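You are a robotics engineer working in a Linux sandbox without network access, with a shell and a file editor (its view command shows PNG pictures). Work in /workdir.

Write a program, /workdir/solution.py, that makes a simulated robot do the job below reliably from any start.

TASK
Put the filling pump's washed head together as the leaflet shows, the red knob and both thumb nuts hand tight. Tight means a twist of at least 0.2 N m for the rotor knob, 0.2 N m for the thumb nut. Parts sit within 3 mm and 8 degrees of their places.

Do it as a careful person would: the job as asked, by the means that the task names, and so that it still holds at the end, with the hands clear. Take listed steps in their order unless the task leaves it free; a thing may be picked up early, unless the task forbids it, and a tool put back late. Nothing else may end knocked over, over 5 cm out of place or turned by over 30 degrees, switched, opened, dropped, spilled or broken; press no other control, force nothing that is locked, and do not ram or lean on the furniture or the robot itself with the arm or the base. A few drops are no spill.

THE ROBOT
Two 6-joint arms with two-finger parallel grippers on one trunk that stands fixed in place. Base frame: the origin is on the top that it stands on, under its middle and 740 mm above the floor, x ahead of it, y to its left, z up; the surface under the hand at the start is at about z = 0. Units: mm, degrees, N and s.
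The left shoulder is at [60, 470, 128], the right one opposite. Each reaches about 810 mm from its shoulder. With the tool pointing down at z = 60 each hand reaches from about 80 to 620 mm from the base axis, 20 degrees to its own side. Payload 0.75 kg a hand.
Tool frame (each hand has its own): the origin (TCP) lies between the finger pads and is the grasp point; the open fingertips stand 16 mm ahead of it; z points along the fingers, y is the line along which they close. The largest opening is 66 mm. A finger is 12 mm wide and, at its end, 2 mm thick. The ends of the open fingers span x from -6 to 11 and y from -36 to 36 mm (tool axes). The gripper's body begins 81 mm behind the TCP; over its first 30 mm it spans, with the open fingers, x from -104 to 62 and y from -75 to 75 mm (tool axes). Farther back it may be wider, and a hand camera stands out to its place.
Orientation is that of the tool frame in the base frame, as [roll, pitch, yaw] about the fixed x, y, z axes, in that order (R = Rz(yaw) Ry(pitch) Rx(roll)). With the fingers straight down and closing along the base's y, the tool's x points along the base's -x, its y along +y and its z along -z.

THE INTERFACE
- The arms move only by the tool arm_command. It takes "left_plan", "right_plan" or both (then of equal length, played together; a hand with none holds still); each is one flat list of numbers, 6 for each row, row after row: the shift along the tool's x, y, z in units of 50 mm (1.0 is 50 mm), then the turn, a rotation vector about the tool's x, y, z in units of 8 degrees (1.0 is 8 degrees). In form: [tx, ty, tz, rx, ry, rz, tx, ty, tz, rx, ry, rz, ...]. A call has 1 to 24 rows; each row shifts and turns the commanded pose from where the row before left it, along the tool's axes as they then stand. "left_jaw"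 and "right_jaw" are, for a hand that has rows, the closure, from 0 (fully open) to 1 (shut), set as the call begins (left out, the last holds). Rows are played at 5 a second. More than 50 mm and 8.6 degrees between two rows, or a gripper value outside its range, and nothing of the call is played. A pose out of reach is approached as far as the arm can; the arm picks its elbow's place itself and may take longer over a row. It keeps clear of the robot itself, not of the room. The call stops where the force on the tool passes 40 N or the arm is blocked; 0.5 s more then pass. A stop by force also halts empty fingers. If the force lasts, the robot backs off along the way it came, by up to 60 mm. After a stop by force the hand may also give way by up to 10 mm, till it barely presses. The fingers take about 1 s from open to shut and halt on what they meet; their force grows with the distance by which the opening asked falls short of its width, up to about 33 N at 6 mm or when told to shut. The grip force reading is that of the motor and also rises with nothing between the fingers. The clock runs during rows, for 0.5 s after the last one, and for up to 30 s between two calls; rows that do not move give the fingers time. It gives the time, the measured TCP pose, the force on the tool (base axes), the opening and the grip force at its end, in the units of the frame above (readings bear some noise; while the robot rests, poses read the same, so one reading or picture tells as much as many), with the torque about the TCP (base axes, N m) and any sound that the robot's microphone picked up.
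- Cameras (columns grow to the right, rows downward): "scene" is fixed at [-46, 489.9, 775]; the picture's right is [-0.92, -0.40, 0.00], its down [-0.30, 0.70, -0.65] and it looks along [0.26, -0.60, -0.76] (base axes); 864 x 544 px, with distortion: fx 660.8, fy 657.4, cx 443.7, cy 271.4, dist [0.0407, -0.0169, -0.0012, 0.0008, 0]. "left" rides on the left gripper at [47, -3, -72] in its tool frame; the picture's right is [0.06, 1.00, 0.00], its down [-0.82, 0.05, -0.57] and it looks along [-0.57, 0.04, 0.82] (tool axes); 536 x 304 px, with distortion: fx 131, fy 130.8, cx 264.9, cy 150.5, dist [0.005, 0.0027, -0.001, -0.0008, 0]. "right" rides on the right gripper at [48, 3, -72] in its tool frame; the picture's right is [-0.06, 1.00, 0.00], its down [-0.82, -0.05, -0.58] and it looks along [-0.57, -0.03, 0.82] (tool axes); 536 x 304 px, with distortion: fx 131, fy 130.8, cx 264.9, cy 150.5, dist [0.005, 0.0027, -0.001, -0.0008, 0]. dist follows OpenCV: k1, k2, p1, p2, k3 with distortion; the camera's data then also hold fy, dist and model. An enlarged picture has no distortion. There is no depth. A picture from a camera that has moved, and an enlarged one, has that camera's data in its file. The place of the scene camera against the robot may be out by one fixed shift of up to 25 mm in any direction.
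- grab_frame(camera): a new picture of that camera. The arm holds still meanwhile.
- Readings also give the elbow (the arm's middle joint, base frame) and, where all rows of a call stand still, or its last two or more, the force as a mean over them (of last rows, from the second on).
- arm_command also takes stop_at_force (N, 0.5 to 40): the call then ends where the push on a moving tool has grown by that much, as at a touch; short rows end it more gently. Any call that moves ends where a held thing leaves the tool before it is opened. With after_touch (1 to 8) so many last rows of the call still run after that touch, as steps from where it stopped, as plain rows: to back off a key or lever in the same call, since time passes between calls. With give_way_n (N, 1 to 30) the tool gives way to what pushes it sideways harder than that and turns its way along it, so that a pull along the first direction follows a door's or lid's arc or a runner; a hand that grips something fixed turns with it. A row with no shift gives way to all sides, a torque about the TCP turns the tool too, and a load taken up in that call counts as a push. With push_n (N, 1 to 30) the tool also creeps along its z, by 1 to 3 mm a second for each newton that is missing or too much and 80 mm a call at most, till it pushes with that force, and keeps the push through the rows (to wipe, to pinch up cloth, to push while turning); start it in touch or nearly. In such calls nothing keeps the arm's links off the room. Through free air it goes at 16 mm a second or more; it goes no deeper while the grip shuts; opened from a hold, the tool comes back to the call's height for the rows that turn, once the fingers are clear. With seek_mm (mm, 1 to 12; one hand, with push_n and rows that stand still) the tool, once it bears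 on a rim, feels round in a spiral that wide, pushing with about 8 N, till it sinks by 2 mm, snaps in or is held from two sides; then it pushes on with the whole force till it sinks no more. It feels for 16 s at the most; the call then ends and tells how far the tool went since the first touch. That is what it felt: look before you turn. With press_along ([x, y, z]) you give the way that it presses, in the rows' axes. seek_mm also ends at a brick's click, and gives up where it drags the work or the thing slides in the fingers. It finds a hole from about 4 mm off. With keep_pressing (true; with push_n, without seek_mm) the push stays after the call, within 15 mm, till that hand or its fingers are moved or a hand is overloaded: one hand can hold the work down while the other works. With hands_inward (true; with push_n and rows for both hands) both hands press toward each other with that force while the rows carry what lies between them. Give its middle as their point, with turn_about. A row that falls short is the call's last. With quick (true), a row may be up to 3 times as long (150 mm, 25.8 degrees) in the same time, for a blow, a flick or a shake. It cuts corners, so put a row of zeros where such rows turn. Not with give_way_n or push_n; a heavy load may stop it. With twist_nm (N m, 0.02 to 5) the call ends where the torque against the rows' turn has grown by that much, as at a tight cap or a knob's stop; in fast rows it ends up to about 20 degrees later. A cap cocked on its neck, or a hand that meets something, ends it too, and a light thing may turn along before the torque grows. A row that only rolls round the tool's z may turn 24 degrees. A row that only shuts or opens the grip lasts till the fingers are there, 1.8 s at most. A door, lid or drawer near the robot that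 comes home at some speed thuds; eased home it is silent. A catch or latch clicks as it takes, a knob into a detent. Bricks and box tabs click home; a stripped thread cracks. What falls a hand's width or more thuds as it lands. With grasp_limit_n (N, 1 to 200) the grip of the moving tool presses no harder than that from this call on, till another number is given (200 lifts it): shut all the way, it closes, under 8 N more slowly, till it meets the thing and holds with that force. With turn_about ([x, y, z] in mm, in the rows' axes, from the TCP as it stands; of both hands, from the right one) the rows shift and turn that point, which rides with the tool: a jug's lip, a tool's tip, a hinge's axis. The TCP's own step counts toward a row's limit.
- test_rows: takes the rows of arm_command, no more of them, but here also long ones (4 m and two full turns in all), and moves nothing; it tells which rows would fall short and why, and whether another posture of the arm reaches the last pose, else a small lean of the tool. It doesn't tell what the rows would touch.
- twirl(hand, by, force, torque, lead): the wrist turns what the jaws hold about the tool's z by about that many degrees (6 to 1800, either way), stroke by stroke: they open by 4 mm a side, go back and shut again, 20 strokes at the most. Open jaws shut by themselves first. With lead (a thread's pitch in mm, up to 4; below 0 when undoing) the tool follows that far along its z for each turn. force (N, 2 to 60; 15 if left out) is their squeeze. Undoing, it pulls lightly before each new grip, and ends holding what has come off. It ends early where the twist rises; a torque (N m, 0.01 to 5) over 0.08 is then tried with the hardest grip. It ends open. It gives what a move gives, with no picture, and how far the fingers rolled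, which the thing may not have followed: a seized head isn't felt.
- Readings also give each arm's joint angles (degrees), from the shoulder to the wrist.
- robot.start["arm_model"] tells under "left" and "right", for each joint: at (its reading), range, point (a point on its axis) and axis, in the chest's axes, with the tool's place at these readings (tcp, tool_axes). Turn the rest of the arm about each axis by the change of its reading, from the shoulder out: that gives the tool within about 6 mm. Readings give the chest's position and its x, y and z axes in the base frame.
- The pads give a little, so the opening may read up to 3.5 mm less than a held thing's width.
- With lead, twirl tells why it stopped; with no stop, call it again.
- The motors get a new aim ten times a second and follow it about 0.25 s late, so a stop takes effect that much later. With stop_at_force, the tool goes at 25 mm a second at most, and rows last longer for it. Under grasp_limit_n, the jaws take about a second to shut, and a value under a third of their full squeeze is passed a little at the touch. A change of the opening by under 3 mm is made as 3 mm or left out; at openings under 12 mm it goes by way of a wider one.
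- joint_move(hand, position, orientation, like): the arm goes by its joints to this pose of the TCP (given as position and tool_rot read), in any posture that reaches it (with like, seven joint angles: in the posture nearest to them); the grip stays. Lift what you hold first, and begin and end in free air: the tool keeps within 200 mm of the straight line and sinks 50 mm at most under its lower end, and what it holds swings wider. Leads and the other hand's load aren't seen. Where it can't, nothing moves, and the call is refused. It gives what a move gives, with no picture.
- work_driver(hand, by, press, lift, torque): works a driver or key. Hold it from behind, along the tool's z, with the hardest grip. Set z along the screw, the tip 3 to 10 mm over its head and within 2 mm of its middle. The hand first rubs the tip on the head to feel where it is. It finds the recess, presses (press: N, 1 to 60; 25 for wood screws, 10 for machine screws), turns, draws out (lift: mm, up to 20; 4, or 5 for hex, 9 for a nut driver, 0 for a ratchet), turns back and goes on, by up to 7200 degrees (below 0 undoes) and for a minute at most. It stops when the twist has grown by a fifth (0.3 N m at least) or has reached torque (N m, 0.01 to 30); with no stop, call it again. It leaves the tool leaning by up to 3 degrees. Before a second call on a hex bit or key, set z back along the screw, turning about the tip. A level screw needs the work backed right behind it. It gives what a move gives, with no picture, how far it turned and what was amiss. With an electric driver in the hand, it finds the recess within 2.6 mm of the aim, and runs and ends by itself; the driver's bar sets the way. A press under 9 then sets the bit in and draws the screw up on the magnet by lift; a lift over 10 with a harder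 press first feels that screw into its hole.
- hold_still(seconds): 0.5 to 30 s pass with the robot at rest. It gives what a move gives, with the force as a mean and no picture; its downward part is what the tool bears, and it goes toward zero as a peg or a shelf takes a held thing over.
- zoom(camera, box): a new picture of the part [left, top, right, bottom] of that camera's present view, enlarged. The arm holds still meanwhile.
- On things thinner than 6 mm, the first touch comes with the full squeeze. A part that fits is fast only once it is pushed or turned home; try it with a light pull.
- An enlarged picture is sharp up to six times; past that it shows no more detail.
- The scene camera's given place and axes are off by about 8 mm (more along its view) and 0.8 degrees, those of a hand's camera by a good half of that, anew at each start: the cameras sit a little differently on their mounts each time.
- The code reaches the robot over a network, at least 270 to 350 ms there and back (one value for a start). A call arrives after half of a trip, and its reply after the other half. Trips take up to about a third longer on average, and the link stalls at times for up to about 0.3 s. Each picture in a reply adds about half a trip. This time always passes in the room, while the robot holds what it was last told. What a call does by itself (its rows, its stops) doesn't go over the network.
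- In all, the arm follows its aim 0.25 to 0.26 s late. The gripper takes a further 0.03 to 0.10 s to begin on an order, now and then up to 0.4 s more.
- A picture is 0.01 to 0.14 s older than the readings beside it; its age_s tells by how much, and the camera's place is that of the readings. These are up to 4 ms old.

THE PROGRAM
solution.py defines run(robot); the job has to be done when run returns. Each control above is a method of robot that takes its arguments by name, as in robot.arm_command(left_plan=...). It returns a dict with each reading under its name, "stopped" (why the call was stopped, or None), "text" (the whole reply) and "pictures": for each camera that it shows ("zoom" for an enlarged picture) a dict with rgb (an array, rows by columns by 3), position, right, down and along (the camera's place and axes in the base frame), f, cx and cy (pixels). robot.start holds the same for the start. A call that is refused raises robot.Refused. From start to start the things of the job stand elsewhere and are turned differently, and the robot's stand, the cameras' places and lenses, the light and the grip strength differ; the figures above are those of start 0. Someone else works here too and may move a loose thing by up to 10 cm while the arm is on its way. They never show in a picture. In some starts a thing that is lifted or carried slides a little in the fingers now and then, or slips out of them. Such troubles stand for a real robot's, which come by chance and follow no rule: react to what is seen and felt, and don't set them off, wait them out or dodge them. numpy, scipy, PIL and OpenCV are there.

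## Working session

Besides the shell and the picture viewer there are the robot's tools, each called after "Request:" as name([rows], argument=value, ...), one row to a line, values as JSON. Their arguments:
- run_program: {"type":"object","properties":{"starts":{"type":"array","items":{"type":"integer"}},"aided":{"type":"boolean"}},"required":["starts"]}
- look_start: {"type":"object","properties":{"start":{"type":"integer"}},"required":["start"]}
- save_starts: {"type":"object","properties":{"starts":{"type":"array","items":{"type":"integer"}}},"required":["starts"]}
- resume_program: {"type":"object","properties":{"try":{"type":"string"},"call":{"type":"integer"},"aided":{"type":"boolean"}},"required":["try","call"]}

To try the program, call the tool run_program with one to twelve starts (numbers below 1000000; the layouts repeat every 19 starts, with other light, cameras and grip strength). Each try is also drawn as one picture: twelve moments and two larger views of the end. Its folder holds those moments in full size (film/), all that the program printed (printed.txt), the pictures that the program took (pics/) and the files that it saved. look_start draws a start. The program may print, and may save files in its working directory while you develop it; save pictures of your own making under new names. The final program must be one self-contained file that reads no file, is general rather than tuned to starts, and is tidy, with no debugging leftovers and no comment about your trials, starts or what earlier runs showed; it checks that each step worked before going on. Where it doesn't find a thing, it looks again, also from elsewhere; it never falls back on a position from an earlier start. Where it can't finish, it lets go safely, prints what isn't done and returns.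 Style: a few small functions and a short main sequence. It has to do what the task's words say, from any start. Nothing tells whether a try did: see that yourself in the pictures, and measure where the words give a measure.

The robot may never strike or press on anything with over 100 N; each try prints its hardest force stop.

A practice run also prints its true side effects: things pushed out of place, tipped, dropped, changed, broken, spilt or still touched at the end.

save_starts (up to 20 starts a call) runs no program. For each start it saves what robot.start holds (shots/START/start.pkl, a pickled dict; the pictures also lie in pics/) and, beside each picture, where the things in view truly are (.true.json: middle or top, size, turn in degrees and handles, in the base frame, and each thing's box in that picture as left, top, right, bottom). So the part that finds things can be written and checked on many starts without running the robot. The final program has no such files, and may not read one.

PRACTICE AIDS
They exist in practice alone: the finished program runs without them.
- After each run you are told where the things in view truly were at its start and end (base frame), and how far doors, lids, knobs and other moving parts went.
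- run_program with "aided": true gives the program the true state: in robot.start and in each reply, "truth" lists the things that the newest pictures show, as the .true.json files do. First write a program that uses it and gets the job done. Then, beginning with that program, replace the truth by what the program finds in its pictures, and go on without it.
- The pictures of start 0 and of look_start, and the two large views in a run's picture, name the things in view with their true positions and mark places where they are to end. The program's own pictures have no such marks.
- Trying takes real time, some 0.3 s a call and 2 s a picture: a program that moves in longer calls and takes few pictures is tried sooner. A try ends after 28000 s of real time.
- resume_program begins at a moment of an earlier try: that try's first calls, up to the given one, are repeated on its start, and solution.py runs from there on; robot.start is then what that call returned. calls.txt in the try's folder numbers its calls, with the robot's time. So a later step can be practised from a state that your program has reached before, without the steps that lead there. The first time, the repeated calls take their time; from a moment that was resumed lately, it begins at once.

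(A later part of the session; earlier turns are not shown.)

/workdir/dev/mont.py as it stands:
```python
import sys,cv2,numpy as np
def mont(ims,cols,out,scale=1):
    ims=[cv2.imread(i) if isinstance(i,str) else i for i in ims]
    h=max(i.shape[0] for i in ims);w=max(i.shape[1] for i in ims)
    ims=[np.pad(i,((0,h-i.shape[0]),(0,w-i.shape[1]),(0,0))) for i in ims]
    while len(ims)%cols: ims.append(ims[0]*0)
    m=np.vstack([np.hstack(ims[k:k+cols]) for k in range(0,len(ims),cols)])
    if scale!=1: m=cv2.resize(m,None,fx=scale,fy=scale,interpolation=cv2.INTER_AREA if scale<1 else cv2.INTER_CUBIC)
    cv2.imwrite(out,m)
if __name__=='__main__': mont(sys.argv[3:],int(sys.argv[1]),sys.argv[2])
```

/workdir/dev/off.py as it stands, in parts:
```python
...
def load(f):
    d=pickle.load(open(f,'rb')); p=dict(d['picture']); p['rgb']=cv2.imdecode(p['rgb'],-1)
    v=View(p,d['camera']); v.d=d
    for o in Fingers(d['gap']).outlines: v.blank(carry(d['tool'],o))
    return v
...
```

```bash
cd /workdir; awk '/===== knob/{f=1} f' runs/020_start18/log.txt | grep -v '^  #' | cut -c1-150 | head -70
```

```text
===== knob 380.7
  plan left 60 11.8 [218.7  65.2  62.5]
    v54 KNOB 0.49 at [116.8 335.8  10.8] tilt 84.5 yaw 20.2
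  TROUBLE the knob isn't where it was
  plan left 100 15.1 [310.  70.  13.]
    v56 KNOB 0.60 at [118.1 332.1  11.5] tilt 90.5 yaw -161.2
  plan left 100 14.3 [310.  70.  13.]
  pick [118.1 332.1  11.5] 90 truth ([125.0, 332.0, 12.0], 90, -161.0)
    v57 KNOB 0.58 at [118.1 329.9  48.1] tilt 89.9 yaw -0.4
    held [-0.1  0.1 -0.5] [0.  0.9 0.1] 23.0
    v58 KNOB 0.60 at [311.6  60.5  36.1] tilt 89.8 yaw 147.2
    held [-0.   0.1 -0.6] [0.1 1.  0.1] 23.0
  plan left 100 14.3 [310.  70.  13.]
    v59 KNOB 0.57 at [310.9  59.7  11.6] tilt 90.3 yaw -0.9
  plan left 100 14.3 [310.  70.  13.]
  pick [310.9  59.7  11.6] 90 truth ([322.0, 61.0, 12.0], 90, 0.0)
    v60 KNOB 0.63 at [312.4  60.8  46.7] tilt 89.2 yaw 123.3
    held [0.5 0.1 0.3] [0.  1.4 0. ] 23.0
    v61 KNOB 0.63 at [310.1  59.8  32.5] tilt 90.1 yaw -87.1
    held [0.5 0.1 0.3] [-0.   1.4  0. ] 23.0
  plan left 100 14.3 [310.  70.  13.]
    v62 KNOB 0.54 at [310.5  59.4  12.9] tilt 90.5 yaw -117.3
  plan left 100 14.3 [310.  70.  13.]
  pick [310.5  59.4  12.9] 91 truth ([321.0, 61.0, 12.0], 90, 0.0)
    v63 KNOB 0.63 at [311.7  60.1  46.2] tilt 89.3 yaw 114.8
    held [ 0.3  0.1 -0.1] [ 0.1  1.4 -0.1] 23.0
    v64 KNOB 0.61 at [309.5  61.   31.3] tilt 90.2 yaw -91.9
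    held [ 0.2  0.1 -0.1] [ 0.1  1.5 -0.1] 23.0
  plan left 100 14.3 [310.  70.  13.]
    v65 KNOB 0.61 at [310.1  58.4  11.5] tilt 90.3 yaw -178.9
  plan left 90 14.7 [301.3   5.   13. ]
  pick [310.1  58.4  11.5] 90 truth ([321.0, 60.0, 12.0], 90, 0.0)
    v66 KNOB 0.66 at [308.9  58.6  48.4] tilt 89.9 yaw 14.4
    held [ 1.9  0.1 -1. ] [ 0.2  0.2 -0.1] 23.0
    v67 KNOB 0.66 at [309.5   9.8  32. ] tilt 88.6 yaw -164.3
    held [ 0.8  0.  -1. ] [ 0.   1.6 -0.1] 23.0
  plan left 90 14.1 [301.3   5.   13. ]
    v68 KNOB 0.51 at [309.7   8.9  11.3] tilt 90.0 yaw -60.1
  plan left 90 14.1 [301.3   5.   13. ]
  pick [309.7   8.9  11.3] 90 truth ([321.0, 11.0, 12.0], 90, 120.0)
    v69 KNOB 0.58 at [309.3  10.5  48.7] tilt 90.0 yaw 128.4
    held [ 6.4  0.1 -0.2] [ 0.2 -0.1 -0.2] 23.0
    v70 KNOB 0.65 at [310.2  10.6  32. ] tilt 90.1 yaw 95.7
    held [ 6.4  0.2 -0.2] [ 0.1 -0.1 -0.3] 23.0
  TROUBLE no good grip on the knob
  plan left 90 14.8 [301.3   5.   13. ]
    v71 KNOB 0.51 at [310.2  10.3  14.4] tilt 90.7 yaw 29.0
  plan left 90 14.2 [301.3   5.   13. ]
  pick [310.2  10.3  14.4] 91 truth ([321.0, 11.0, 12.0], 90, 119.0)
    v72 KNOB 0.60 at [309.5  10.3  49.9] tilt 90.4 yaw 39.0
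    held [ 0.1 -0.  -1.6] [-0.   0.3 -0.1] 23.0
    v73 KNOB 0.62 at [311.2   9.7  31.9] tilt 89.3 yaw -146.3
    held [-0.6  0.  -1.9] [ 0.   0.7 -0.1] 23.0
  plan left 90 14.1 [301.3   5.   13. ]
    v74 KNOB 0.52 at [308.8   8.5  11.4] tilt 89.8 yaw -60.7
  plan left 90 14.1 [301.3   5.   13. ]
  pick [308.8   8.5  11.4] 90 truth ([321.0, 11.0, 12.0], 90, 120.0)
    v75 KNOB 0.57 at [308.5   9.1  48.6] tilt 89.8 yaw -154.7
    held [2.5 0.  0.1] [ 0.1 -0.1 -0.4] 23.8
    v76 KNOB 0.64 at [310.7  10.7  32.2] tilt 90.1 yaw -1.2
    held [2.7 0.  0.2] [ 0.  -0.2 -0.4] 23.0
  plan left 90 14.1 [301.3   5.   13. ]
    v77 KNOB 0.53 at [310.    9.7  11.5] tilt 90.0 yaw -59.7
  plan left 90 14.1 [301.3   5.   13. ]
  pick [310.    9.7  11.5] 90 truth ([322.0, 12.0, 12.0], 90, 120.0)
    v78 KNOB 0.57 at [310.9   9.1  48.9] tilt 89.9 yaw -120.5
    held [3.1 0.  0.3] [0.  0.  0.1] 23.0
    v79 KNOB 0.65 at [310.2   9.8  33. ] tilt 90.1 yaw -38.0
    held [3.2 0.  0.3] [-0.  -0.   0.1] 23.0
  plan left 90 14.1 [301.3   5.   13. ]
```

```bash
cd /workdir; python3 dev/mont.py 2 /tmp/m.png runs/020_start18/v05{4,6,7,9}.jpg runs/020_start18/v06{8,9}.jpg; grep -E "POSTS|found|pick" runs/020_start18/log.txt | head -30 | cut -c1-130
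```

```text
    v4 POSTS 0.75 at [174.7  -2.   89.7] tilt 5.1 yaw -177.7
    v5 POSTS 0.73 at [197.1  -4.6  94.2] tilt 0.4 yaw -175.9
    v6 POSTS 0.60 at [198.5  -9.2  92.1] tilt 1.2 yaw -176.0
    v7 POSTS 0.60 at [197.7  -5.5  92.9] tilt 0.4 yaw -176.3
    v8 POSTS 0.67 at [175.4  -5.8  97.5] tilt 1.8 yaw -173.6
    v9 POSTS 0.61 at [177.4   0.1  90.2] tilt 0.7 yaw -173.5
    v10 POSTS 0.54 at [172.9   2.3  92.8] tilt 1.4 yaw -173.1
    v11 POSTS 0.73 at [172.3   1.2  93.2] tilt 0.4 yaw -173.4
    v12 POSTS 0.65 at [172.4   1.9  93.5] tilt 0.3 yaw -172.7
  found track [ 297.8 -201.9   30.1] 0.84 0
  found cover [ 156.9 -289.1   19.7] 0.79 1
  found disc [287.7 169.1   6.8] 0.74 2
  found rotor [270.6 258.8  23.2] 0.7 0
  found knob [114.4 334.2  14.8] 0.61 91
  found thumb nut [173.7 147.   13.1] 0.8 20
  found thumb nut [208.8 214.1  11.2] 0.78 14
  found roller [132.6 138.1  14.6] 0.68 3
  found roller [115.1 220.2  14.6] 0.59 6
  found roller [164.3 203.9  15.3] 0.58 2
  found roller [155.1 282.   14.9] 0.54 1
  pick [271.3 258.4  25.3] 0 truth ([280.0, 260.0, 26.0], 0, -78.0)
  pick [116.9 220.8  16.2] 0 truth ([126.0, 221.0, 16.0], 0, -44.0)
  pick [164.7 203.5  16.3] 0 truth ([174.0, 204.0, 16.0], 0, 166.0)
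  pick [156.8 281.7  16.6] 1 truth ([165.0, 282.0, 16.0], 0, -90.0)
  pick [140.7 167.6  16.3] 1 truth ([151.0, 168.0, 16.0], 0, -99.0)
  pick [286.5 168.3  10.6] 0 truth ([296.0, 170.0, 11.0], 0, 79.0)
  pick [118.1 332.1  11.5] 90 truth ([125.0, 332.0, 12.0], 90, -161.0)
  pick [310.9  59.7  11.6] 90 truth ([322.0, 61.0, 12.0], 90, 0.0)
  pick [310.5  59.4  12.9] 91 truth ([321.0, 61.0, 12.0], 90, 0.0)
  pick [310.1  58.4  11.5] 90 truth ([321.0, 60.0, 12.0], 90, 0.0)
```

View /tmp/m.png

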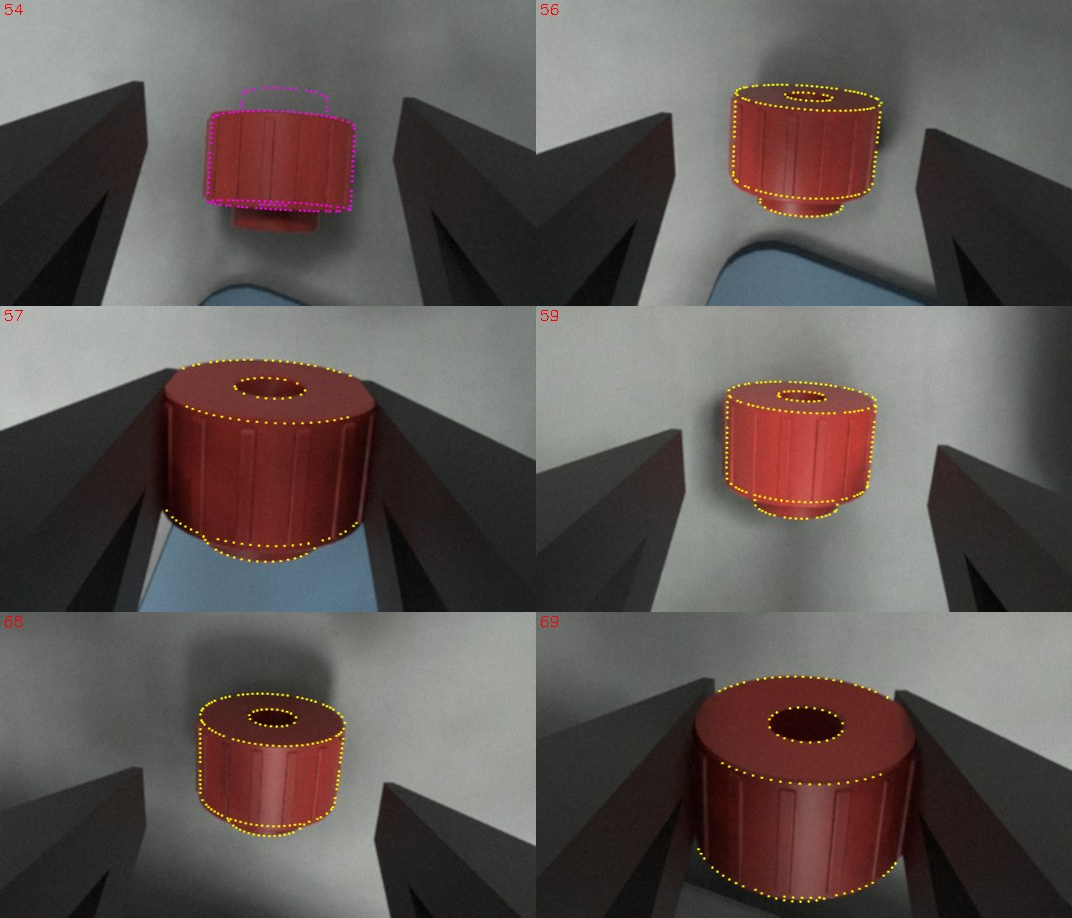

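```bash
cd /workdir; grep -B14 -A3 "isn't seen in the hand" runs/020_start0/log.txt | cut -c1-150; echo; grep -B16 -A8 "track wasn't caught" runs/020_start2/log.txt | cut -c1-150; echo; grep -B8 -A6 "left the tool" runs/020_start8/log.txt | cut -c1-220 | head -30
```

```text
  plan left 70 14.0 [169.1   2.7  62.5]
  #134 294.2  R=14 | [301.1, -400.8, 199.4] F [4.4, 1.3, 2.1] M [0.12, 0.03, 0.01] g 23.7 0.0  
  #135 297.7  L=13 L_jaw=0.59 | [110.6, 129.3, 56.0] F [1.3, -1.1, 3.9] M [0.21, -0.04, -0.15] g 26.7 0.0  
  #136 298.8  L=1 L_jaw=0.59 | [110.3, 130.1, 42.5] F [0.0, -2.1, 4.5] M [0.29, 0.01, -0.12] g 26.7 0.1  
    v34 ROLLER 0.71 at [102.1 124.4   9.1] tilt 89.5 yaw 98.6
  plan left 70 13.3 [169.1   2.7  62.5]
  pick [102.1 124.4   9.1] 90 truth ([102.0, 125.0, 8.0], 90, 98.0)
  #138 301.4  L=2 L_jaw=0.59 | [111.4, 129.0, 29.3] F [0.9, -1.1, 3.0] M [0.23, 0.12, -0.09] g 26.7 0.2  
  #139 302.5  L=1 | [110.5, 128.7, 22.1] F [0.5, -1.7, 3.8] M [0.25, 0.05, -0.15] g 26.7 0.0  
  #140 303.7  L=1 | [110.7, 129.2, 16.1] F [0.9, -1.1, 3.3] M [0.27, 0.08, -0.13] g 26.7 0.1  
  #141 305.4  L=2 grasp_limit_n=200 L_jaw=1.0 | [110.5, 129.9, 15.2] F [1.7, -3.6, 5.0] M [0.27, 0.16, -0.15] g 14.7 33.4  
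  #142 306.9  L=3 | [110.9, 128.2, 49.9] F [0.2, -1.0, -7.8] M [-0.25, -0.03, 0.18] g 14.7 33.0  
    v35 ROLLER 0.45 at [101.8 123.9  43.7] tilt 89.6 yaw 173.3
    v35 ROLLER 0.45 at [101.8 123.9  43.7] tilt 89.6 yaw 173.3
  TROUBLE the roller isn't seen in the hand
  GIVE UP 14.7
  #144 308.8 joint hand=left position=[110.9, 128.2, 49.9] orientation=[179.2, -18.7, -173.1] like=[71.2, 10.2, 0.0, 115.2, 20.8, 61.1, 66.7] | [111.0
  #145 309.9  L=1 | [110.2, 129.6, 34.3] F [0.1, -1.8, 4.1] M [0.31, 0.04, -0.14] g 14.7 32.9  

  #354 653.3  R=3 | [228.5, -67.7, 170.6] F [0.2, 0.3, -6.1] M [0.25, -0.03, -0.04] g 35.8 0.0  
  FITTED knob 653.3
CHECKPOINT 7 call 354 t 653.3
===== track 653.3
  plan right 10 3.8 final
  #355 656.4  R=11 R_jaw=0.53 | [339.6, -266.4, 86.9] F [1.6, 1.3, 3.8] M [-0.07, 0.24, -0.04] g 31.0 0.1  
  #356 657.4  R=1 R_jaw=0.53 | [340.9, -265.2, 82.6] F [5.0, 3.2, 2.4] M [-0.09, 0.25, -0.05] g 31.0 0.2  
    v71 TRACK 0.69 at [ 310.6 -262.2   29.8] tilt 0.4 yaw -88.7
  plan right 10 3.1 final
  pick [ 310.6 -262.2   29.8] 0 truth ([304.0, -265.0, 29.0], 0, -90.0)
  #358 659.3  R=2 R_jaw=0.53 | [345.7, -266.9, 64.9] F [3.0, 1.1, 10.9] M [-0.2, 0.11, -0.05] g 31.0 0.1  
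  #359 660.5  R=2 | [348.0, -266.0, 63.7] F [9.9, 5.7, 7.8] M [-0.21, 0.15, -0.01] g 31.0 1.2  
  #360 661.7  R=2 | [347.0, -267.2, 52.2] F [1.7, -1.4, 9.8] M [-0.07, -0.02, -0.02] g 31.0 0.1  
  #361 662.9  R=2 | [344.8, -267.7, 52.4] F [8.9, 5.6, -0.2] M [-0.17, 0.08, 0.01] g 31.0 0.1  
  #362 663.9  R=1 | [344.5, -267.7, 52.7] F [8.5, 7.1, 0.0] M [-0.12, -0.08, 0.09] g 31.0 0.0  
  #363 665.6  R=2 grasp_limit_n=200 R_jaw=1.0 | [343.6, -266.9, 52.9] F [7.2, 5.8, -1.1] M [-0.04, 0.05, -0.02] g 0.0 26.7  
  TROUBLE the track wasn't caught
  GIVE UP 0.0
  #364 666.6 joint hand=right position=[343.6, -266.9, 52.9] orientation=[179.2, -8.7, -2.1] like=[39.2, 4.3, 0.0, 120.9, -8.4, 49.1, -133.5] | [343.6
  #365 668.2  R=2 grasp_limit_n=200 R_jaw=0.58 | [342.9, -267.4, 51.2] F [0.9, 0.3, 2.1] M [0.01, -0.07, 0.04] g 28.2 0.2  
  #366 669.6  R=3 | [343.9, -266.0, 89.8] F [0.2, 0.3, -6.6] M [0.08, -0.25, 0.07] g 28.2 0.0  
  #367 670.7 joint hand=right position=[343.9, -266.0, 89.8] orientation=[179.3, -8.5, -2.3] like=[39.2, 0.7, 0.0, 117.2, -7.4, 56.5, -134.7] | [343.6
  #368 671.7 joint hand=right position=[343.6, -266.2, 89.0] orientation=[179.1, -8.4, -2.2] like=[39.2, 0.8, 0.0, 117.1, -7.4, 56.6, -134.7] | [342.9
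  #369 672.9  R=2 grasp_limit_n=200 R_jaw=0.45 | [342.8, -266.9, 86.6] F [-1.5, -0.5, 1.3] M [0.12, -0.17, 0.03] g 35.8 0.0  
  #370 674.3  R=3 | [342.2, -266.7, 130.3] F [-0.2, 0.2, -6.2] M [0.08, -0.24, 0.05] g 35.8 0.0  

  #382 617.1  L=3 L_jaw=0.45 | [338.3, 7.2, 149.2] F [7.1, -11.8, 2.8] M [0.23, 0.11, 0.03] g 36.2 0.1  
  #383 618.2  L=1 | [338.2, 7.2, 138.7] F [1.1, -0.4, 3.7] M [0.26, 0.08, -0.01] g 36.2 0.1  
  #384 619.2  L=1 | [337.4, 8.6, 133.2] F [10.2, -16.0, 1.8] M [0.27, 0.03, -0.05] g 36.2 0.0  
  #385 620.6  L=2 grasp_limit_n=200 L_jaw=1.0 | [337.6, 9.0, 133.1] F [10.0, -15.5, 1.4] M [0.17, 0.29, 0.02] g 24.2 32.9  
  #386 622.0  L=3 | [337.5, 11.4, 144.4] F [-12.9, 21.4, -25.6] M [-0.12, -0.16, -0.02] g 23.5 32.0  
    v83 KNOB 0.38 at [341.8   9.  126.6] tilt 2.8 yaw -64.9
    v83 KNOB 0.75 at [342.2   7.3 123.3] tilt 1.5 yaw -65.0
    held [ 3.  -0.6 -9.8] [-0.1 -2.5 -0.3] 23.5
  #388 624.5  L=2 | [340.3, 5.0, 162.8] F [5.3, -7.9, 4.0] M [0.21, 0.18, -0.04] g 0.0 24.4 STOP stopped in row 2 (left hand): the held thing left the tool; the commanded pose is now the measured one
  TROUBLE stopped in row 2 (left hand): the held thing left the tool; the commanded pose is now the measured one
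  GIVE UP 0.0
  #389 625.6 joint hand=left position=[340.3, 5.0, 162.8] orientation=[178.9, 7.9, 115.8] like=[59.1, 33.6, 0.0, 53.5, -0.4, 85.0, -5.1] | [339.7, 5.7, 159.1] F [0.0, -0.2, 3.8] M [0.22, 0.11, -0.01] g 0.0 24.3  
  #390 626.6 joint hand=right position=[292.1, -398.1, 191.6] orientation=[178.3, -3.1, 178.2] like=[15.2, -19.9, 0.0, 117.5, 2.5, 84.9, 16.7] | [291.1, -398.1, 190.0] F [3.5, 0.0, 3.1] M [-0.06, 0.32, 0.0] g 24.2 0.0  
  #391 627.7 joint hand=left position=[339.7, 5.7, 159.1] orientation=[178.9, 7.3, 115.8] like=[59.1, 33.9, 0.0, 53.6, -0.4, 85.2, -5.1] | [339.4, 6.6, 153.6] F [-4.5, 8.0, -1.4] M [-0.27, -0.12, 0.02] g 0.0 24.4  
  #392 629.5  L=2 grasp_limit_n=200 L_jaw=0.88 | [339.2, 6.2, 153.1] F [4.3, -7.3, 2.7] M [0.26, 0.07, -0.01] g 7.9 0.1  
  #393 631.0  L=3 | [339.5, 4.6, 195.8] F [-9.9, 14.0, -5.2] M [-0.16, -0.22, 0.02] g 7.9 0.0  
```

```bash
cd /workdir; awk '/===== knob/{f=1} f' runs/020_start3/log.txt | cut -c1-150 | head -42
```

```text
===== knob 398.7
  plan right 0 0.0 final
  #225 404.0  L=18 | [303.2, 404.9, 199.3] F [5.6, -1.5, 4.7] M [0.0, 0.31, 0.05] g 60.7 0.0  
  #226 408.4  R=18 R_jaw=0.45 | [157.7, 85.5, 65.1] F [0.5, 1.0, 3.3] M [-0.24, -0.07, -0.01] g 36.1 0.0  
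  #227 409.4  R=1 R_jaw=0.45 | [158.7, 84.4, 50.5] F [3.1, 20.6, 0.2] M [-0.24, -0.05, -0.02] g 36.1 0.2  
    v51 KNOB 0.73 at [154.3  77.1  17.1] tilt 0.5 yaw -0.0
  plan right 0 -0.7 final
  pick [154.3  77.1  17.1] 1 truth ([159.0, 77.0, 16.0], 0, 141.0)
  #229 411.9  R=3 R_jaw=0.45 | [155.6, 79.7, 36.7] F [1.1, 4.2, 3.6] M [-0.26, -0.08, -0.02] g 36.1 0.0  
  #230 412.9  R=1 | [155.9, 80.6, 31.8] F [-1.3, -10.3, 1.2] M [-0.3, 0.11, -0.02] g 36.1 0.1  
  #231 413.9  R=1 | [157.2, 80.1, 23.5] F [-0.2, 0.1, 2.9] M [-0.28, -0.06, -0.01] g 36.1 0.0  
  #232 414.9  R=1 | [157.5, 80.0, 22.9] F [-2.6, -17.2, -0.4] M [0.28, 0.03, 0.03] g 36.1 0.0  
  #233 415.9  R=1 | [156.5, 81.2, 23.9] F [1.5, 12.5, -3.3] M [-0.17, -0.06, 0.03] g 36.1 0.2  
  #234 417.3  R=2 grasp_limit_n=200 R_jaw=1.0 | [155.6, 82.7, 27.9] F [-0.7, -2.1, -5.5] M [0.28, -0.13, 0.01] g 23.1 23.1  
  #235 418.7  R=3 | [155.6, 83.0, 61.2] F [0.7, 3.5, -5.8] M [0.24, -0.02, 0.03] g 23.1 22.9  
    v52 KNOB 0.74 at [153.1  78.4  53.4] tilt 0.2 yaw 0.0
    held [-0.2 -0.8  0.5] [ 0.1 -0.6 -0.1] 23.1
  #237 423.5  R=17 | [231.6, -47.3, 159.0] F [0.0, 0.7, 3.8] M [-0.29, 0.0, 0.0] g 23.1 23.3  
  #238 424.5  R=1 | [230.2, -47.1, 149.9] F [5.5, 12.2, 2.3] M [-0.25, 0.19, -0.01] g 23.1 22.6  
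    v53 KNOB 0.76 at [225.3 -51.  140.3] tilt 0.8 yaw -93.6
    held [-0.2 -1.1  0.5] [-0.6 -0.3 -0.1] 23.1
    v53 Group 0.46 at [225.1 -50.2  91.1] tilt 0.2 yaw -94.9
    pump [-2.1  0.6 -2.1] [ 0.2  0.  -1.4]
  #240 426.1  R=1 | [230.9, -46.1, 137.7] F [0.4, 0.9, 4.1] M [-0.24, 0.17, 0.0] g 23.1 22.7  
    v54 KNOB 0.83 at [225.8 -50.4 128.2] tilt 0.5 yaw -94.8
    held [-0.2 -1.1  0.5] [-0.6 -0.2 -0.1] 23.1
    v54 Group 0.43 at [224.7 -50.5  91.7] tilt 0.3 yaw -95.0
    pump [-2.1  0.6 -2.1] [ 0.2  0.  -1.4]
  #242 427.7  R=1 | [229.1, -45.2, 136.3] F [4.8, 14.8, 0.7] M [-0.25, 0.02, 0.02] g 23.1 22.6  
  #243 428.7  R=1 | [229.4, -46.4, 136.4] F [5.8, 14.5, 1.3] M [-0.22, 0.17, -0.05] g 23.1 22.9  
    lined [-0.1 -0.4 13. ] turn [-0.1  0.4  0.2]
  #244 430.1  R=1 | [229.4, -47.5, 133.5] F [1.4, 4.0, 2.4] M [0.15, 0.04, 0.01] g 23.1 23.2 STOP stops so far: 1, the hardest at 40 N / stopped in ro
  TROUBLE stopped in row 1 (right hand): the force on the tool passed its limit at 40 N (the readings are from after the stop); the commanded pose is 
  GIVE UP 23.1
  #245 431.1 joint hand=right position=[229.4, -47.5, 133.5] orientation=[179.0, 1.8, 161.8] like=[68.9, 19.7, 0.0, 81.4, -1.7, 77.9, 87.4] | [229.4, 
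  #246 435.6  R=18 | [155.7, 80.0, 55.8] F [0.0, 1.5, 2.6] M [-0.22, 0.07, 0.01] g 23.3 22.9  stops so far: 1, the hardest at 40 N
  #247 436.6  R=1 | [155.7, 81.4, 45.2] F [-0.1, 2.5, 3.7] M [-0.26, 0.12, -0.01] g 23.3 22.7  stops so far: 1, the hardest at 40 N
    v55 KNOB 0.74 at [153.6  76.5  27.7] tilt 2.3 yaw -0.3
    held [ 0.  -0.9 -8.2] [ 0.3 -2.5 -0.2] 23.3
  #249 438.1  R=1 | [157.9, 81.2, 42.0] F [-3.7, -18.2, -0.9] M [0.21, -0.13, 0.0] g 23.3 23.4  stops so far: 1, the hardest at 40 N
  #250 439.2  R=1 | [157.6, 84.0, 37.9] F [-0.5, 2.4, 3.4] M [-0.33, -0.04, 0.07] g 23.3 23.3  stops so far: 1, the hardest at 40 N
  #251 440.2  R=1 | [157.5, 83.1, 34.2] F [2.0, 15.4, 11.0] M [-0.27, 0.18, 0.03] g 23.3 23.1  stops so far: 1, the hardest at 40 N
```

```bash
cd /workdir; python3 dev/mont.py 2 /tmp/m.png runs/020_start2/v07{1,2,3,4}.jpg runs/020_start0/v03{4,5}.jpg; grep -A34 "track wasn't caught" runs/020_start2/log.txt | grep -v '^  #' | cut -c1-150
```

```text
  TROUBLE the track wasn't caught
  GIVE UP 0.0
  plan right 10 3.8 final
    v72 TRACK 0.31 at [ 294.2 -260.7   36.2] tilt 13.7 yaw -91.3
  TROUBLE the track isn't where it was
  plan right 0 0.0 final
    v74 TRACK 0.68 at [ 281.9 -260.2   29.3] tilt 0.3 yaw -97.3
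  plan right 0 -0.7 final
  pick [ 281.9 -260.2   29.3] 0 truth ([276.0, -262.0, 29.0], 0, -98.0)
    v75 TRACK 0.72 at [ 282.6 -259.8   65.5] tilt 0.6 yaw -97.1
    held [ 0.2 -0.4  0.8] [0.3 0.2 0.1] 21.8
```

View /tmp/m.png

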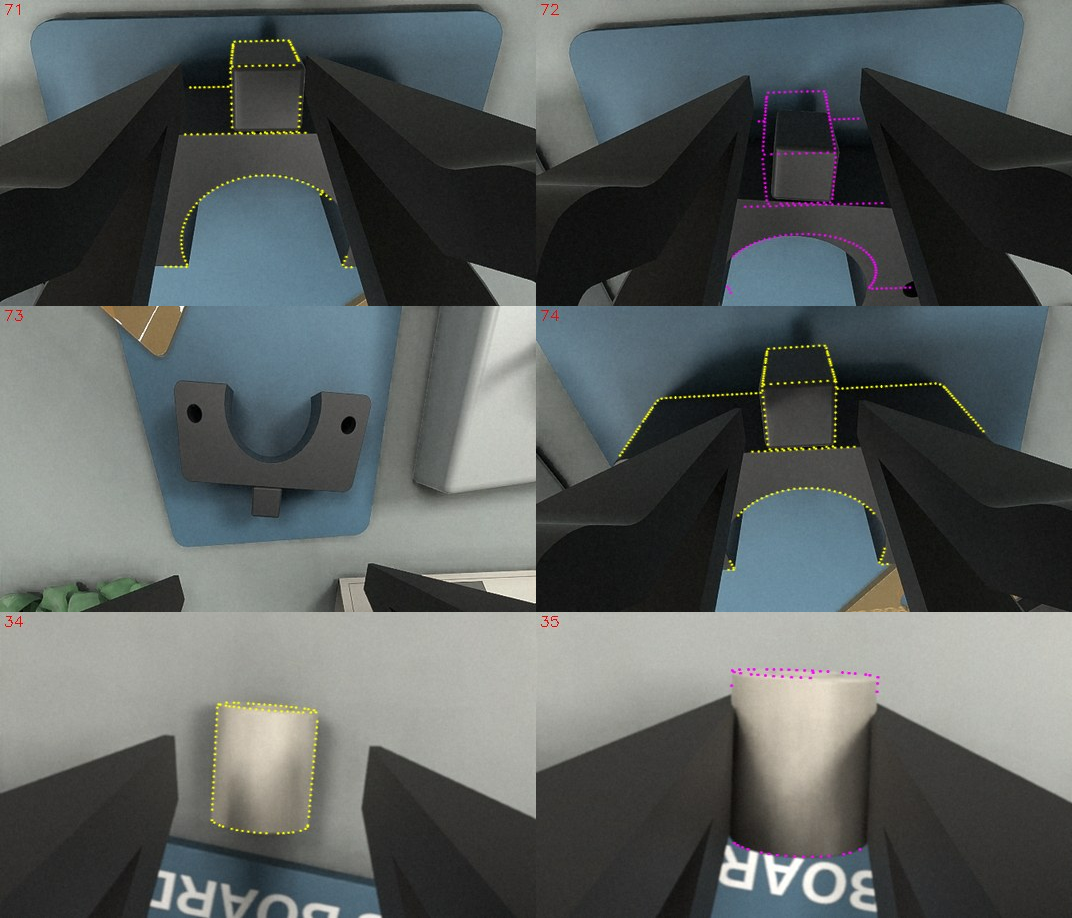

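```bash
cd /workdir; awk '/===== track/{f=1} /===== cover/{f=0} f' runs/020_start3/log.txt | sed 's/stops so far.*40 N//; s/joint hand.*|\(.*F\)/joint \1/' | cut -c1-140 | head -100
```

```text
===== track 636.6
  plan right 10 0.8 final
  #364 642.3  R=24 R_jaw=0.53 | [334.3, -344.2, 203.6] F [8.6, 3.4, 3.9] M [-0.19, 0.19, 0.05] g 31.5 0.1  
  #365 643.7  R=3 R_jaw=0.53 | [333.3, -340.1, 88.5] F [-0.3, -0.5, 3.9] M [-0.1, 0.13, 0.03] g 31.5 0.1  
  #366 644.7  R=1 R_jaw=0.53 | [333.9, -340.0, 83.0] F [5.6, 2.0, 1.7] M [-0.13, 0.25, 0.04] g 31.5 0.1  
    v69 TRACK 0.76 at [ 292.4 -359.7   29.7] tilt 4.9 yaw -60.5
  plan right 10 0.2 final
  pick [ 292.4 -359.7   29.7] 5 truth ([298.0, -361.0, 29.0], 5, -60.0)
  #368 646.5  R=2 R_jaw=0.53 | [331.7, -339.5, 63.1] F [1.0, -0.2, 4.1] M [-0.13, 0.2, 0.09] g 31.5 0.1  
  #369 647.6  R=1 | [333.6, -338.7, 62.2] F [7.5, 4.2, -1.1] M [-0.12, 0.22, 0.09] g 31.5 0.0  
  #370 648.8  R=2 | [333.5, -338.3, 51.4] F [0.8, -0.8, 4.0] M [-0.1, 0.23, 0.08] g 31.5 0.0  
  #371 649.8  R=1 | [334.6, -337.8, 56.2] F [8.3, 3.0, -2.7] M [-0.09, 0.17, 0.01] g 31.5 0.0  
  #372 650.8  R=1 | [335.3, -339.0, 56.2] F [8.6, 4.5, -1.9] M [-0.13, 0.24, 0.09] g 31.5 0.1  
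  #373 652.2  R=2 grasp_limit_n=200 R_jaw=1.0 | [335.2, -339.1, 56.2] F [6.0, 3.1, 0.6] M [0.06, -0.03, 0.01] g 21.8 23.7  
  #374 653.6  R=3 | [345.8, -334.2, 99.0] F [1.5, 0.9, -10.1] M [0.18, -0.32, -0.05] g 21.8 23.3  
    v70 TRACK 0.71 at [ 303.4 -354.9   70.7] tilt 6.9 yaw -58.0
    held [  0.1 -10.5  -5.2] [ 0.3 -0.5 -1.1] 21.8
  #376 657.1  R=11 | [297.6, -54.0, 205.7] F [-6.4, -10.7, -5.8] M [0.05, -0.06, 0.04] g 21.8 23.2  
  #377 658.3  R=2 | [300.7, -51.1, 189.5] F [-0.1, 0.1, 1.0] M [-0.26, -0.04, 0.0] g 21.8 23.0  
    v71 TRACK 0.67 at [252.8 -53.8 165. ] tilt 1.9 yaw -92.1
    held [ -0.  -10.6  -5.2] [ 1.6 -0.1 -1.2] 21.8
    v71 Group 0.59 at [223.5 -52.5  92.1] tilt 0.1 yaw -93.3
    pump [ 0.4 -1.2 -2.6] [-0.1 -0.   0.2]
  #379 660.1  R=2 | [300.8, -51.2, 176.5] F [0.8, -0.5, 1.7] M [-0.29, -0.13, -0.03] g 21.8 23.2  
    v72 TRACK 0.70 at [251.6 -53.7 152.9] tilt 0.4 yaw -91.9
    held [ -0.  -10.6  -5.2] [ 1.6 -0.2 -1.2] 21.8
    v72 Group 0.63 at [223.4 -52.3  91.3] tilt 0.1 yaw -93.3
    pump [ 0.  -1.4 -3.3] [-0.1  0.1  0.3]
  #381 661.9  R=1 | [301.1, -50.8, 171.6] F [-1.5, -2.9, 1.7] M [-0.22, 0.05, 0.0] g 21.8 23.1  
  #382 662.9  R=1 | [300.8, -53.3, 166.7] F [-4.3, -7.6, -3.3] M [0.2, -0.3, 0.04] g 21.8 22.4  
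  #383 663.9  R=1 | [299.3, -51.3, 172.2] F [0.1, 1.4, -9.2] M [0.0, -0.19, 0.12] g 21.8 23.2  
  #384 665.0  R=1 | [299.2, -51.8, 171.0] F [-1.5, -3.1, -1.6] M [0.02, -0.02, -0.02] g 21.8 23.1  
  #385 666.0  R=1 | [299.2, -51.4, 170.5] F [-10.3, -18.5, -9.6] M [0.1, -0.34, 0.1] g 21.8 23.0  
    lined [ 1.9 -2.5 66.2] turn [-0.3 -0.6  1.7]
  #386 667.1  R=1 | [298.9, -51.4, 170.7] F [3.8, 13.7, -2.2] M [-0.3, 0.19, -0.03] g 21.8 23.4  
  #387 668.1  R=1 | [300.9, -51.3, 165.8] F [-3.1, -2.7, 3.5] M [-0.29, 0.36, -0.07] g 21.8 23.0  
  #388 669.1  R=1 | [301.8, -51.4, 163.8] F [-1.8, -2.1, 5.2] M [-0.32, 0.32, -0.08] g 21.8 23.5  
  #389 670.1  R=1 | [303.8, -52.2, 155.7] F [0.0, -0.7, 5.1] M [-0.26, 0.33, -0.08] g 21.8 23.2  
  #390 671.1  R=1 | [305.9, -52.8, 150.0] F [1.5, -1.9, 6.5] M [-0.19, 0.33, -0.05] g 21.8 22.6  
  #391 672.3  R=2 | [306.9, -53.0, 147.1] F [2.8, 1.4, 15.6] M [-0.26, 0.39, -0.05] g 21.8 23.0  
    lowered False [ 1.3  6.  41.7] turn [0.5 0.4 1. ]
  #392 689.3  R=2 push_n=6 seek_mm=3 | [307.0, -52.9, 144.6] F [6.3, 10.7, 10.1] M [-0.49, 0.08, -0.19] g 21.6 22.9  the right tool went sin
  #393 690.3 joint  [307.0, -53.0, 144.7] F [-0.5, -1.2, 7.2] M [0.05, 0.12, 0.03] g 21.6 22.3  
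    SOUGHT [ 1.   7.2 37.7] turn [1.7 1.1 1.2]
  #394 691.3  R=1 | [307.6, -52.9, 143.1] F [-1.2, -9.2, 11.6] M [0.01, -0.02, 0.23] g 21.6 22.8  
  #395 692.5  R=2 | [308.1, -53.1, 141.3] F [0.5, -5.3, 22.3] M [-0.45, 0.27, 0.12] g 21.6 23.6  
    lowered False [-0.5  7.9 35. ] turn [1.2 1.3 0.1]
  #396 694.1  R=4 | [307.4, -53.2, 176.7] F [2.0, 3.5, -8.7] M [0.28, -0.15, 0.04] g 21.8 23.3  
  #397 695.1  R=1 | [301.3, -51.5, 173.4] F [-4.2, -8.1, -2.9] M [0.21, -0.22, 0.06] g 21.8 23.0  
    v73 TRACK 0.69 at [251.4 -53.1 153.2] tilt 1.4 yaw -93.4
    held [ -0.  -11.1  -3.5] [ 0.2  0.1 -1.2] 21.8
    v73 Group 0.64 at [223.4 -52.3  91.4] tilt 0.2 yaw -93.2
    pump [-0.1 -1.3 -3.2] [-0.1  0.1  0.3]
  #399 696.8  R=1 | [302.5, -53.8, 166.4] F [8.5, 15.6, -0.3] M [-0.22, 0.05, -0.02] g 21.8 22.8  
    v74 TRACK 0.67 at [252.6 -55.8 145.4] tilt 0.7 yaw -93.1
    held [ -0.1 -11.2  -3.4] [ 0.1  0.1 -1.2] 21.8
    v74 Group 0.67 at [223.4 -52.3  91.8] tilt 0.1 yaw -93.1
    pump [-0.1 -1.3 -2.8] [-0.   0.1  0.4]
  #401 698.4  R=1 | [301.1, -52.9, 166.5] F [6.8, 12.8, -2.2] M [-0.2, 0.05, -0.05] g 21.8 22.3  
  #402 699.5  R=1 | [301.6, -52.2, 167.8] F [5.6, 11.0, -2.8] M [-0.39, -0.09, 0.04] g 21.8 23.2  
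    lined [ 0.9 -0.1 64.1] turn [-0.2 -0.   0.6]
  #403 700.7  R=1 | [301.9, -52.7, 158.2] F [0.5, 1.3, 1.6] M [-0.22, 0.05, -0.04] g 21.8 23.4  
  #404 701.8  R=1 | [300.9, -52.3, 155.5] F [7.8, 15.7, -0.7] M [-0.28, -0.11, 0.01] g 21.8 22.9  
  #405 702.8  R=1 | [301.1, -52.8, 156.0] F [3.6, 9.5, -2.7] M [-0.2, -0.16, 0.0] g 21.8 22.7  
  #406 703.8  R=1 | [301.6, -52.8, 142.6] F [0.3, -0.1, 0.8] M [-0.24, 0.03, -0.03] g 21.8 23.2  
  #407 704.8  R=1 | [301.6, -52.5, 139.9] F [4.5, 8.6, 0.5] M [-0.33, 0.11, 0.04] g 21.8 22.9  
  #408 705.8  R=1 | [301.6, -51.6, 133.8] F [-1.7, -3.2, 4.3] M [-0.37, 0.17, 0.07] g 21.8 23.1  
  #409 706.8  R=1 | [301.2, -51.7, 128.8] F [5.5, 12.2, -2.5] M [-0.29, 0.15, 0.04] g 21.8 23.2  
  #410 707.8  R=1 | [301.5, -51.9, 120.9] F [0.7, -1.3, 2.2] M [-0.25, -0.04, 0.11] g 21.8 22.7  
  #411 708.8  R=1 | [301.6, -51.7, 114.0] F [0.5, -0.1, 2.4] M [-0.19, 0.08, 0.09] g 21.8 23.4  
  #412 709.8  R=1 | [301.8, -52.4, 107.5] F [-0.3, 1.1, 6.3] M [-0.09, 0.26, 0.06] g 21.8 22.9  
  #413 710.8  R=1 | [301.8, -52.4, 107.4] F [0.8, 2.0, 14.8] M [-0.52, 0.34, -0.03] g 21.8 23.0  
    lowered False [0.5 0.8 3.2] turn [0.2 0.1 0.1]
  #414 727.8  R=2 push_n=6 seek_mm=3 | [301.8, -52.3, 106.5] F [-4.7, -6.7, 7.5] M [-0.16, 0.13, -0.18] g 21.6 23.0  the right tool went sin
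  #415 728.9 joint  [301.8, -52.3, 106.5] F [-1.2, -0.7, 7.9] M [0.26, 0.06, 0.04] g 21.6 22.2  
    SOUGHT [0.8 1.  2.1] turn [0.3 0.9 0.9]
  #416 729.9  R=1 | [301.8, -52.2, 106.4] F [-6.1, -12.6, 2.5] M [0.33, 0.07, 0.2] g 21.8 23.8  
  #417 730.9  R=1 | [301.8, -52.2, 106.3] F [-0.4, -3.0, 17.8] M [-0.38, 0.23, 0.12] g 21.6 22.9  
    lowered True [0.3 1.1 1.7] turn [0.4 0.6 0.4]
  #418 733.2  R=2 grasp_limit_n=200 R_jaw=0.57 | [302.0, -52.1, 106.5] F [2.1, 5.2, 1.9] M [-0.3, 0.04, -0.02] g 28.6 0.0  
  #419 735.0  R=5 | [300.7, -51.4, 192.4] F [1.3, 2.4, -5.5] M [0.17, -0.18, 0.05] g 28.6 0.0  
  #420 736.0 joint  [300.7, -51.4, 190.4] F [0.1, 0.5, 3.3] M [0.01, -0.02, 0.03] g 28.6 0.1  
    v75 TRACK 0.75 at [251.7 -54.7  85.8] tilt 0.5 yaw -92.0
  #422 740.7  R=16 | [246.4, -67.6, 162.8] F [0.8, 1.3, 4.4] M [-0.19, 0.12, 0.01] g 28.6 0.0  
  #423 741.7  R=1 | [246.3, -69.7, 159.2] F [5.2, 11.6, 1.3] M [-0.16, 0.18, 0.02] g 28.6 0.1  
    v76 TRACK 0.81 at [252.  -55.1  85.6] tilt 0.4 yaw -92.0
  #425 743.4  R=1 | [246.1, -67.7, 153.2] F [-4.8, -9.7, -2.7] M [0.11, -0.17, 0.01] g 28.6 0.0  
  TROUBLE the track doesn't sit in its place
  #426 744.5 joint  [246.0, -68.2, 151.0] F [-0.1, 0.6, 3.7] M [0.02, -0.02, 0.0] g 28.6 0.1  
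  #427 745.9  R=2 grasp_limit_n=200 R_jaw=0.45 | [245.7, -69.6, 149.0] F [1.6, 1.8, 3.2] M [-0.19, 0.23, -0.01] g 36.5 0.1  
  #428 747.3  R=3 | [245.6, -68.0, 191.4] F [-0.2, 2.0, -5.5] M [0.17, -0.21, 0.0] g 36.5 0.1  
  #429 748.3 joint  [301.2, 405.3, 195.2] F [6.2, -1.3, 4.8] M [0.13, 0.32, 0.02] g 60.7 0.0  
  plan right 0 0.0 final
  #430 751.7  R=13 R_jaw=0.53 | [287.3, -51.2, 143.6] F [0.3, 1.5, 2.7] M [-0.19, 0.0, 0.01] g 30.6 0.0  
  #431 752.7  R=1 R_jaw=0.53 | [285.6, -50.1, 134.3] F [7.9, 13.9, 1.7] M [-0.21, 0.18, -0.06] g 30.6 0.1  
    v77 TRACK 0.63 at [252.2 -54.2  86.5] tilt 0.2 yaw -91.7
  plan right 0 -0.7 final
  pick [252.2 -54.2  86.5] 0 truth ([258.0, -55.0, 85.0], 0, -92.0)
  #433 754.6  R=2 R_jaw=0.53 | [283.6, -51.2, 114.7] F [0.6, 0.9, 3.0] M [-0.24, 0.03, -0.01] g 30.6 0.0  
  #434 755.6  R=1 | [286.3, -51.3, 107.2] F [0.4, 0.9, 3.9] M [-0.26, 0.03, -0.01] g 30.6 0.0  
```

```bash
cd /workdir; sed -n 366,375p runs/020_start3/calls.txt | cut -c1-300; python3 - <<'E'
import sys; sys.path.insert(0,'/workdir/dev')
from off import *
st=pickle.load(open('/workdir/runs/020_start3/ck_7.pkl','rb'))
for a in st['arms']: print(a['side'],a['zero_error'],a['lag'])
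for n in (69,70):
    d=pickle.load(open(f'/workdir/runs/020_start3/v{n:03}.pkl','rb')); print(d['tool'][:3,3],d['reading'],d['tool'][:3,:3].round(2).tolist())
E
python3 dev/mont.py 2 /tmp/m.png runs/020_start3/v0{69,70,71,75}.jpg
```

```text
366 644.7 s arm_command
367 645.0 s zoom
368 646.5 s arm_command
369 647.6 s arm_command
370 648.8 s arm_command
371 649.8 s arm_command
372 650.8 s arm_command
373 652.2 s arm_command
374 653.6 s arm_command
375 653.9 s zoom
right [-0.3 -0.5  0.3  1.3  1.1  1. ] [[-0.2 -0.9 -0.8 -0.1 -0.  -0.2]
 [ 0.2  1.2  0.7  0.2  0.2  0.3]]
left [-0.4 -0.5  0.1 -0.9 -0.4 -0.4] [[-0.1 -1.2 -0.6 -0.3 -0.  -0.2]
 [ 0.2  0.9  0.3  0.1  0.3  0.2]]
[ 328.6 -340.1   83.3] [ 21.9  -0.1 121.9   7.5  44.4 -15.5] [[-0.84, -0.52, 0.17], [-0.49, 0.85, 0.18], [-0.24, 0.07, -0.97]]
[ 340.1 -334.3   99.5] [ 21.3   0.2 118.3   9.   47.1 -18.5] [[-0.82, -0.54, 0.18], [-0.51, 0.83, 0.21], [-0.26, 0.08, -0.96]]
```

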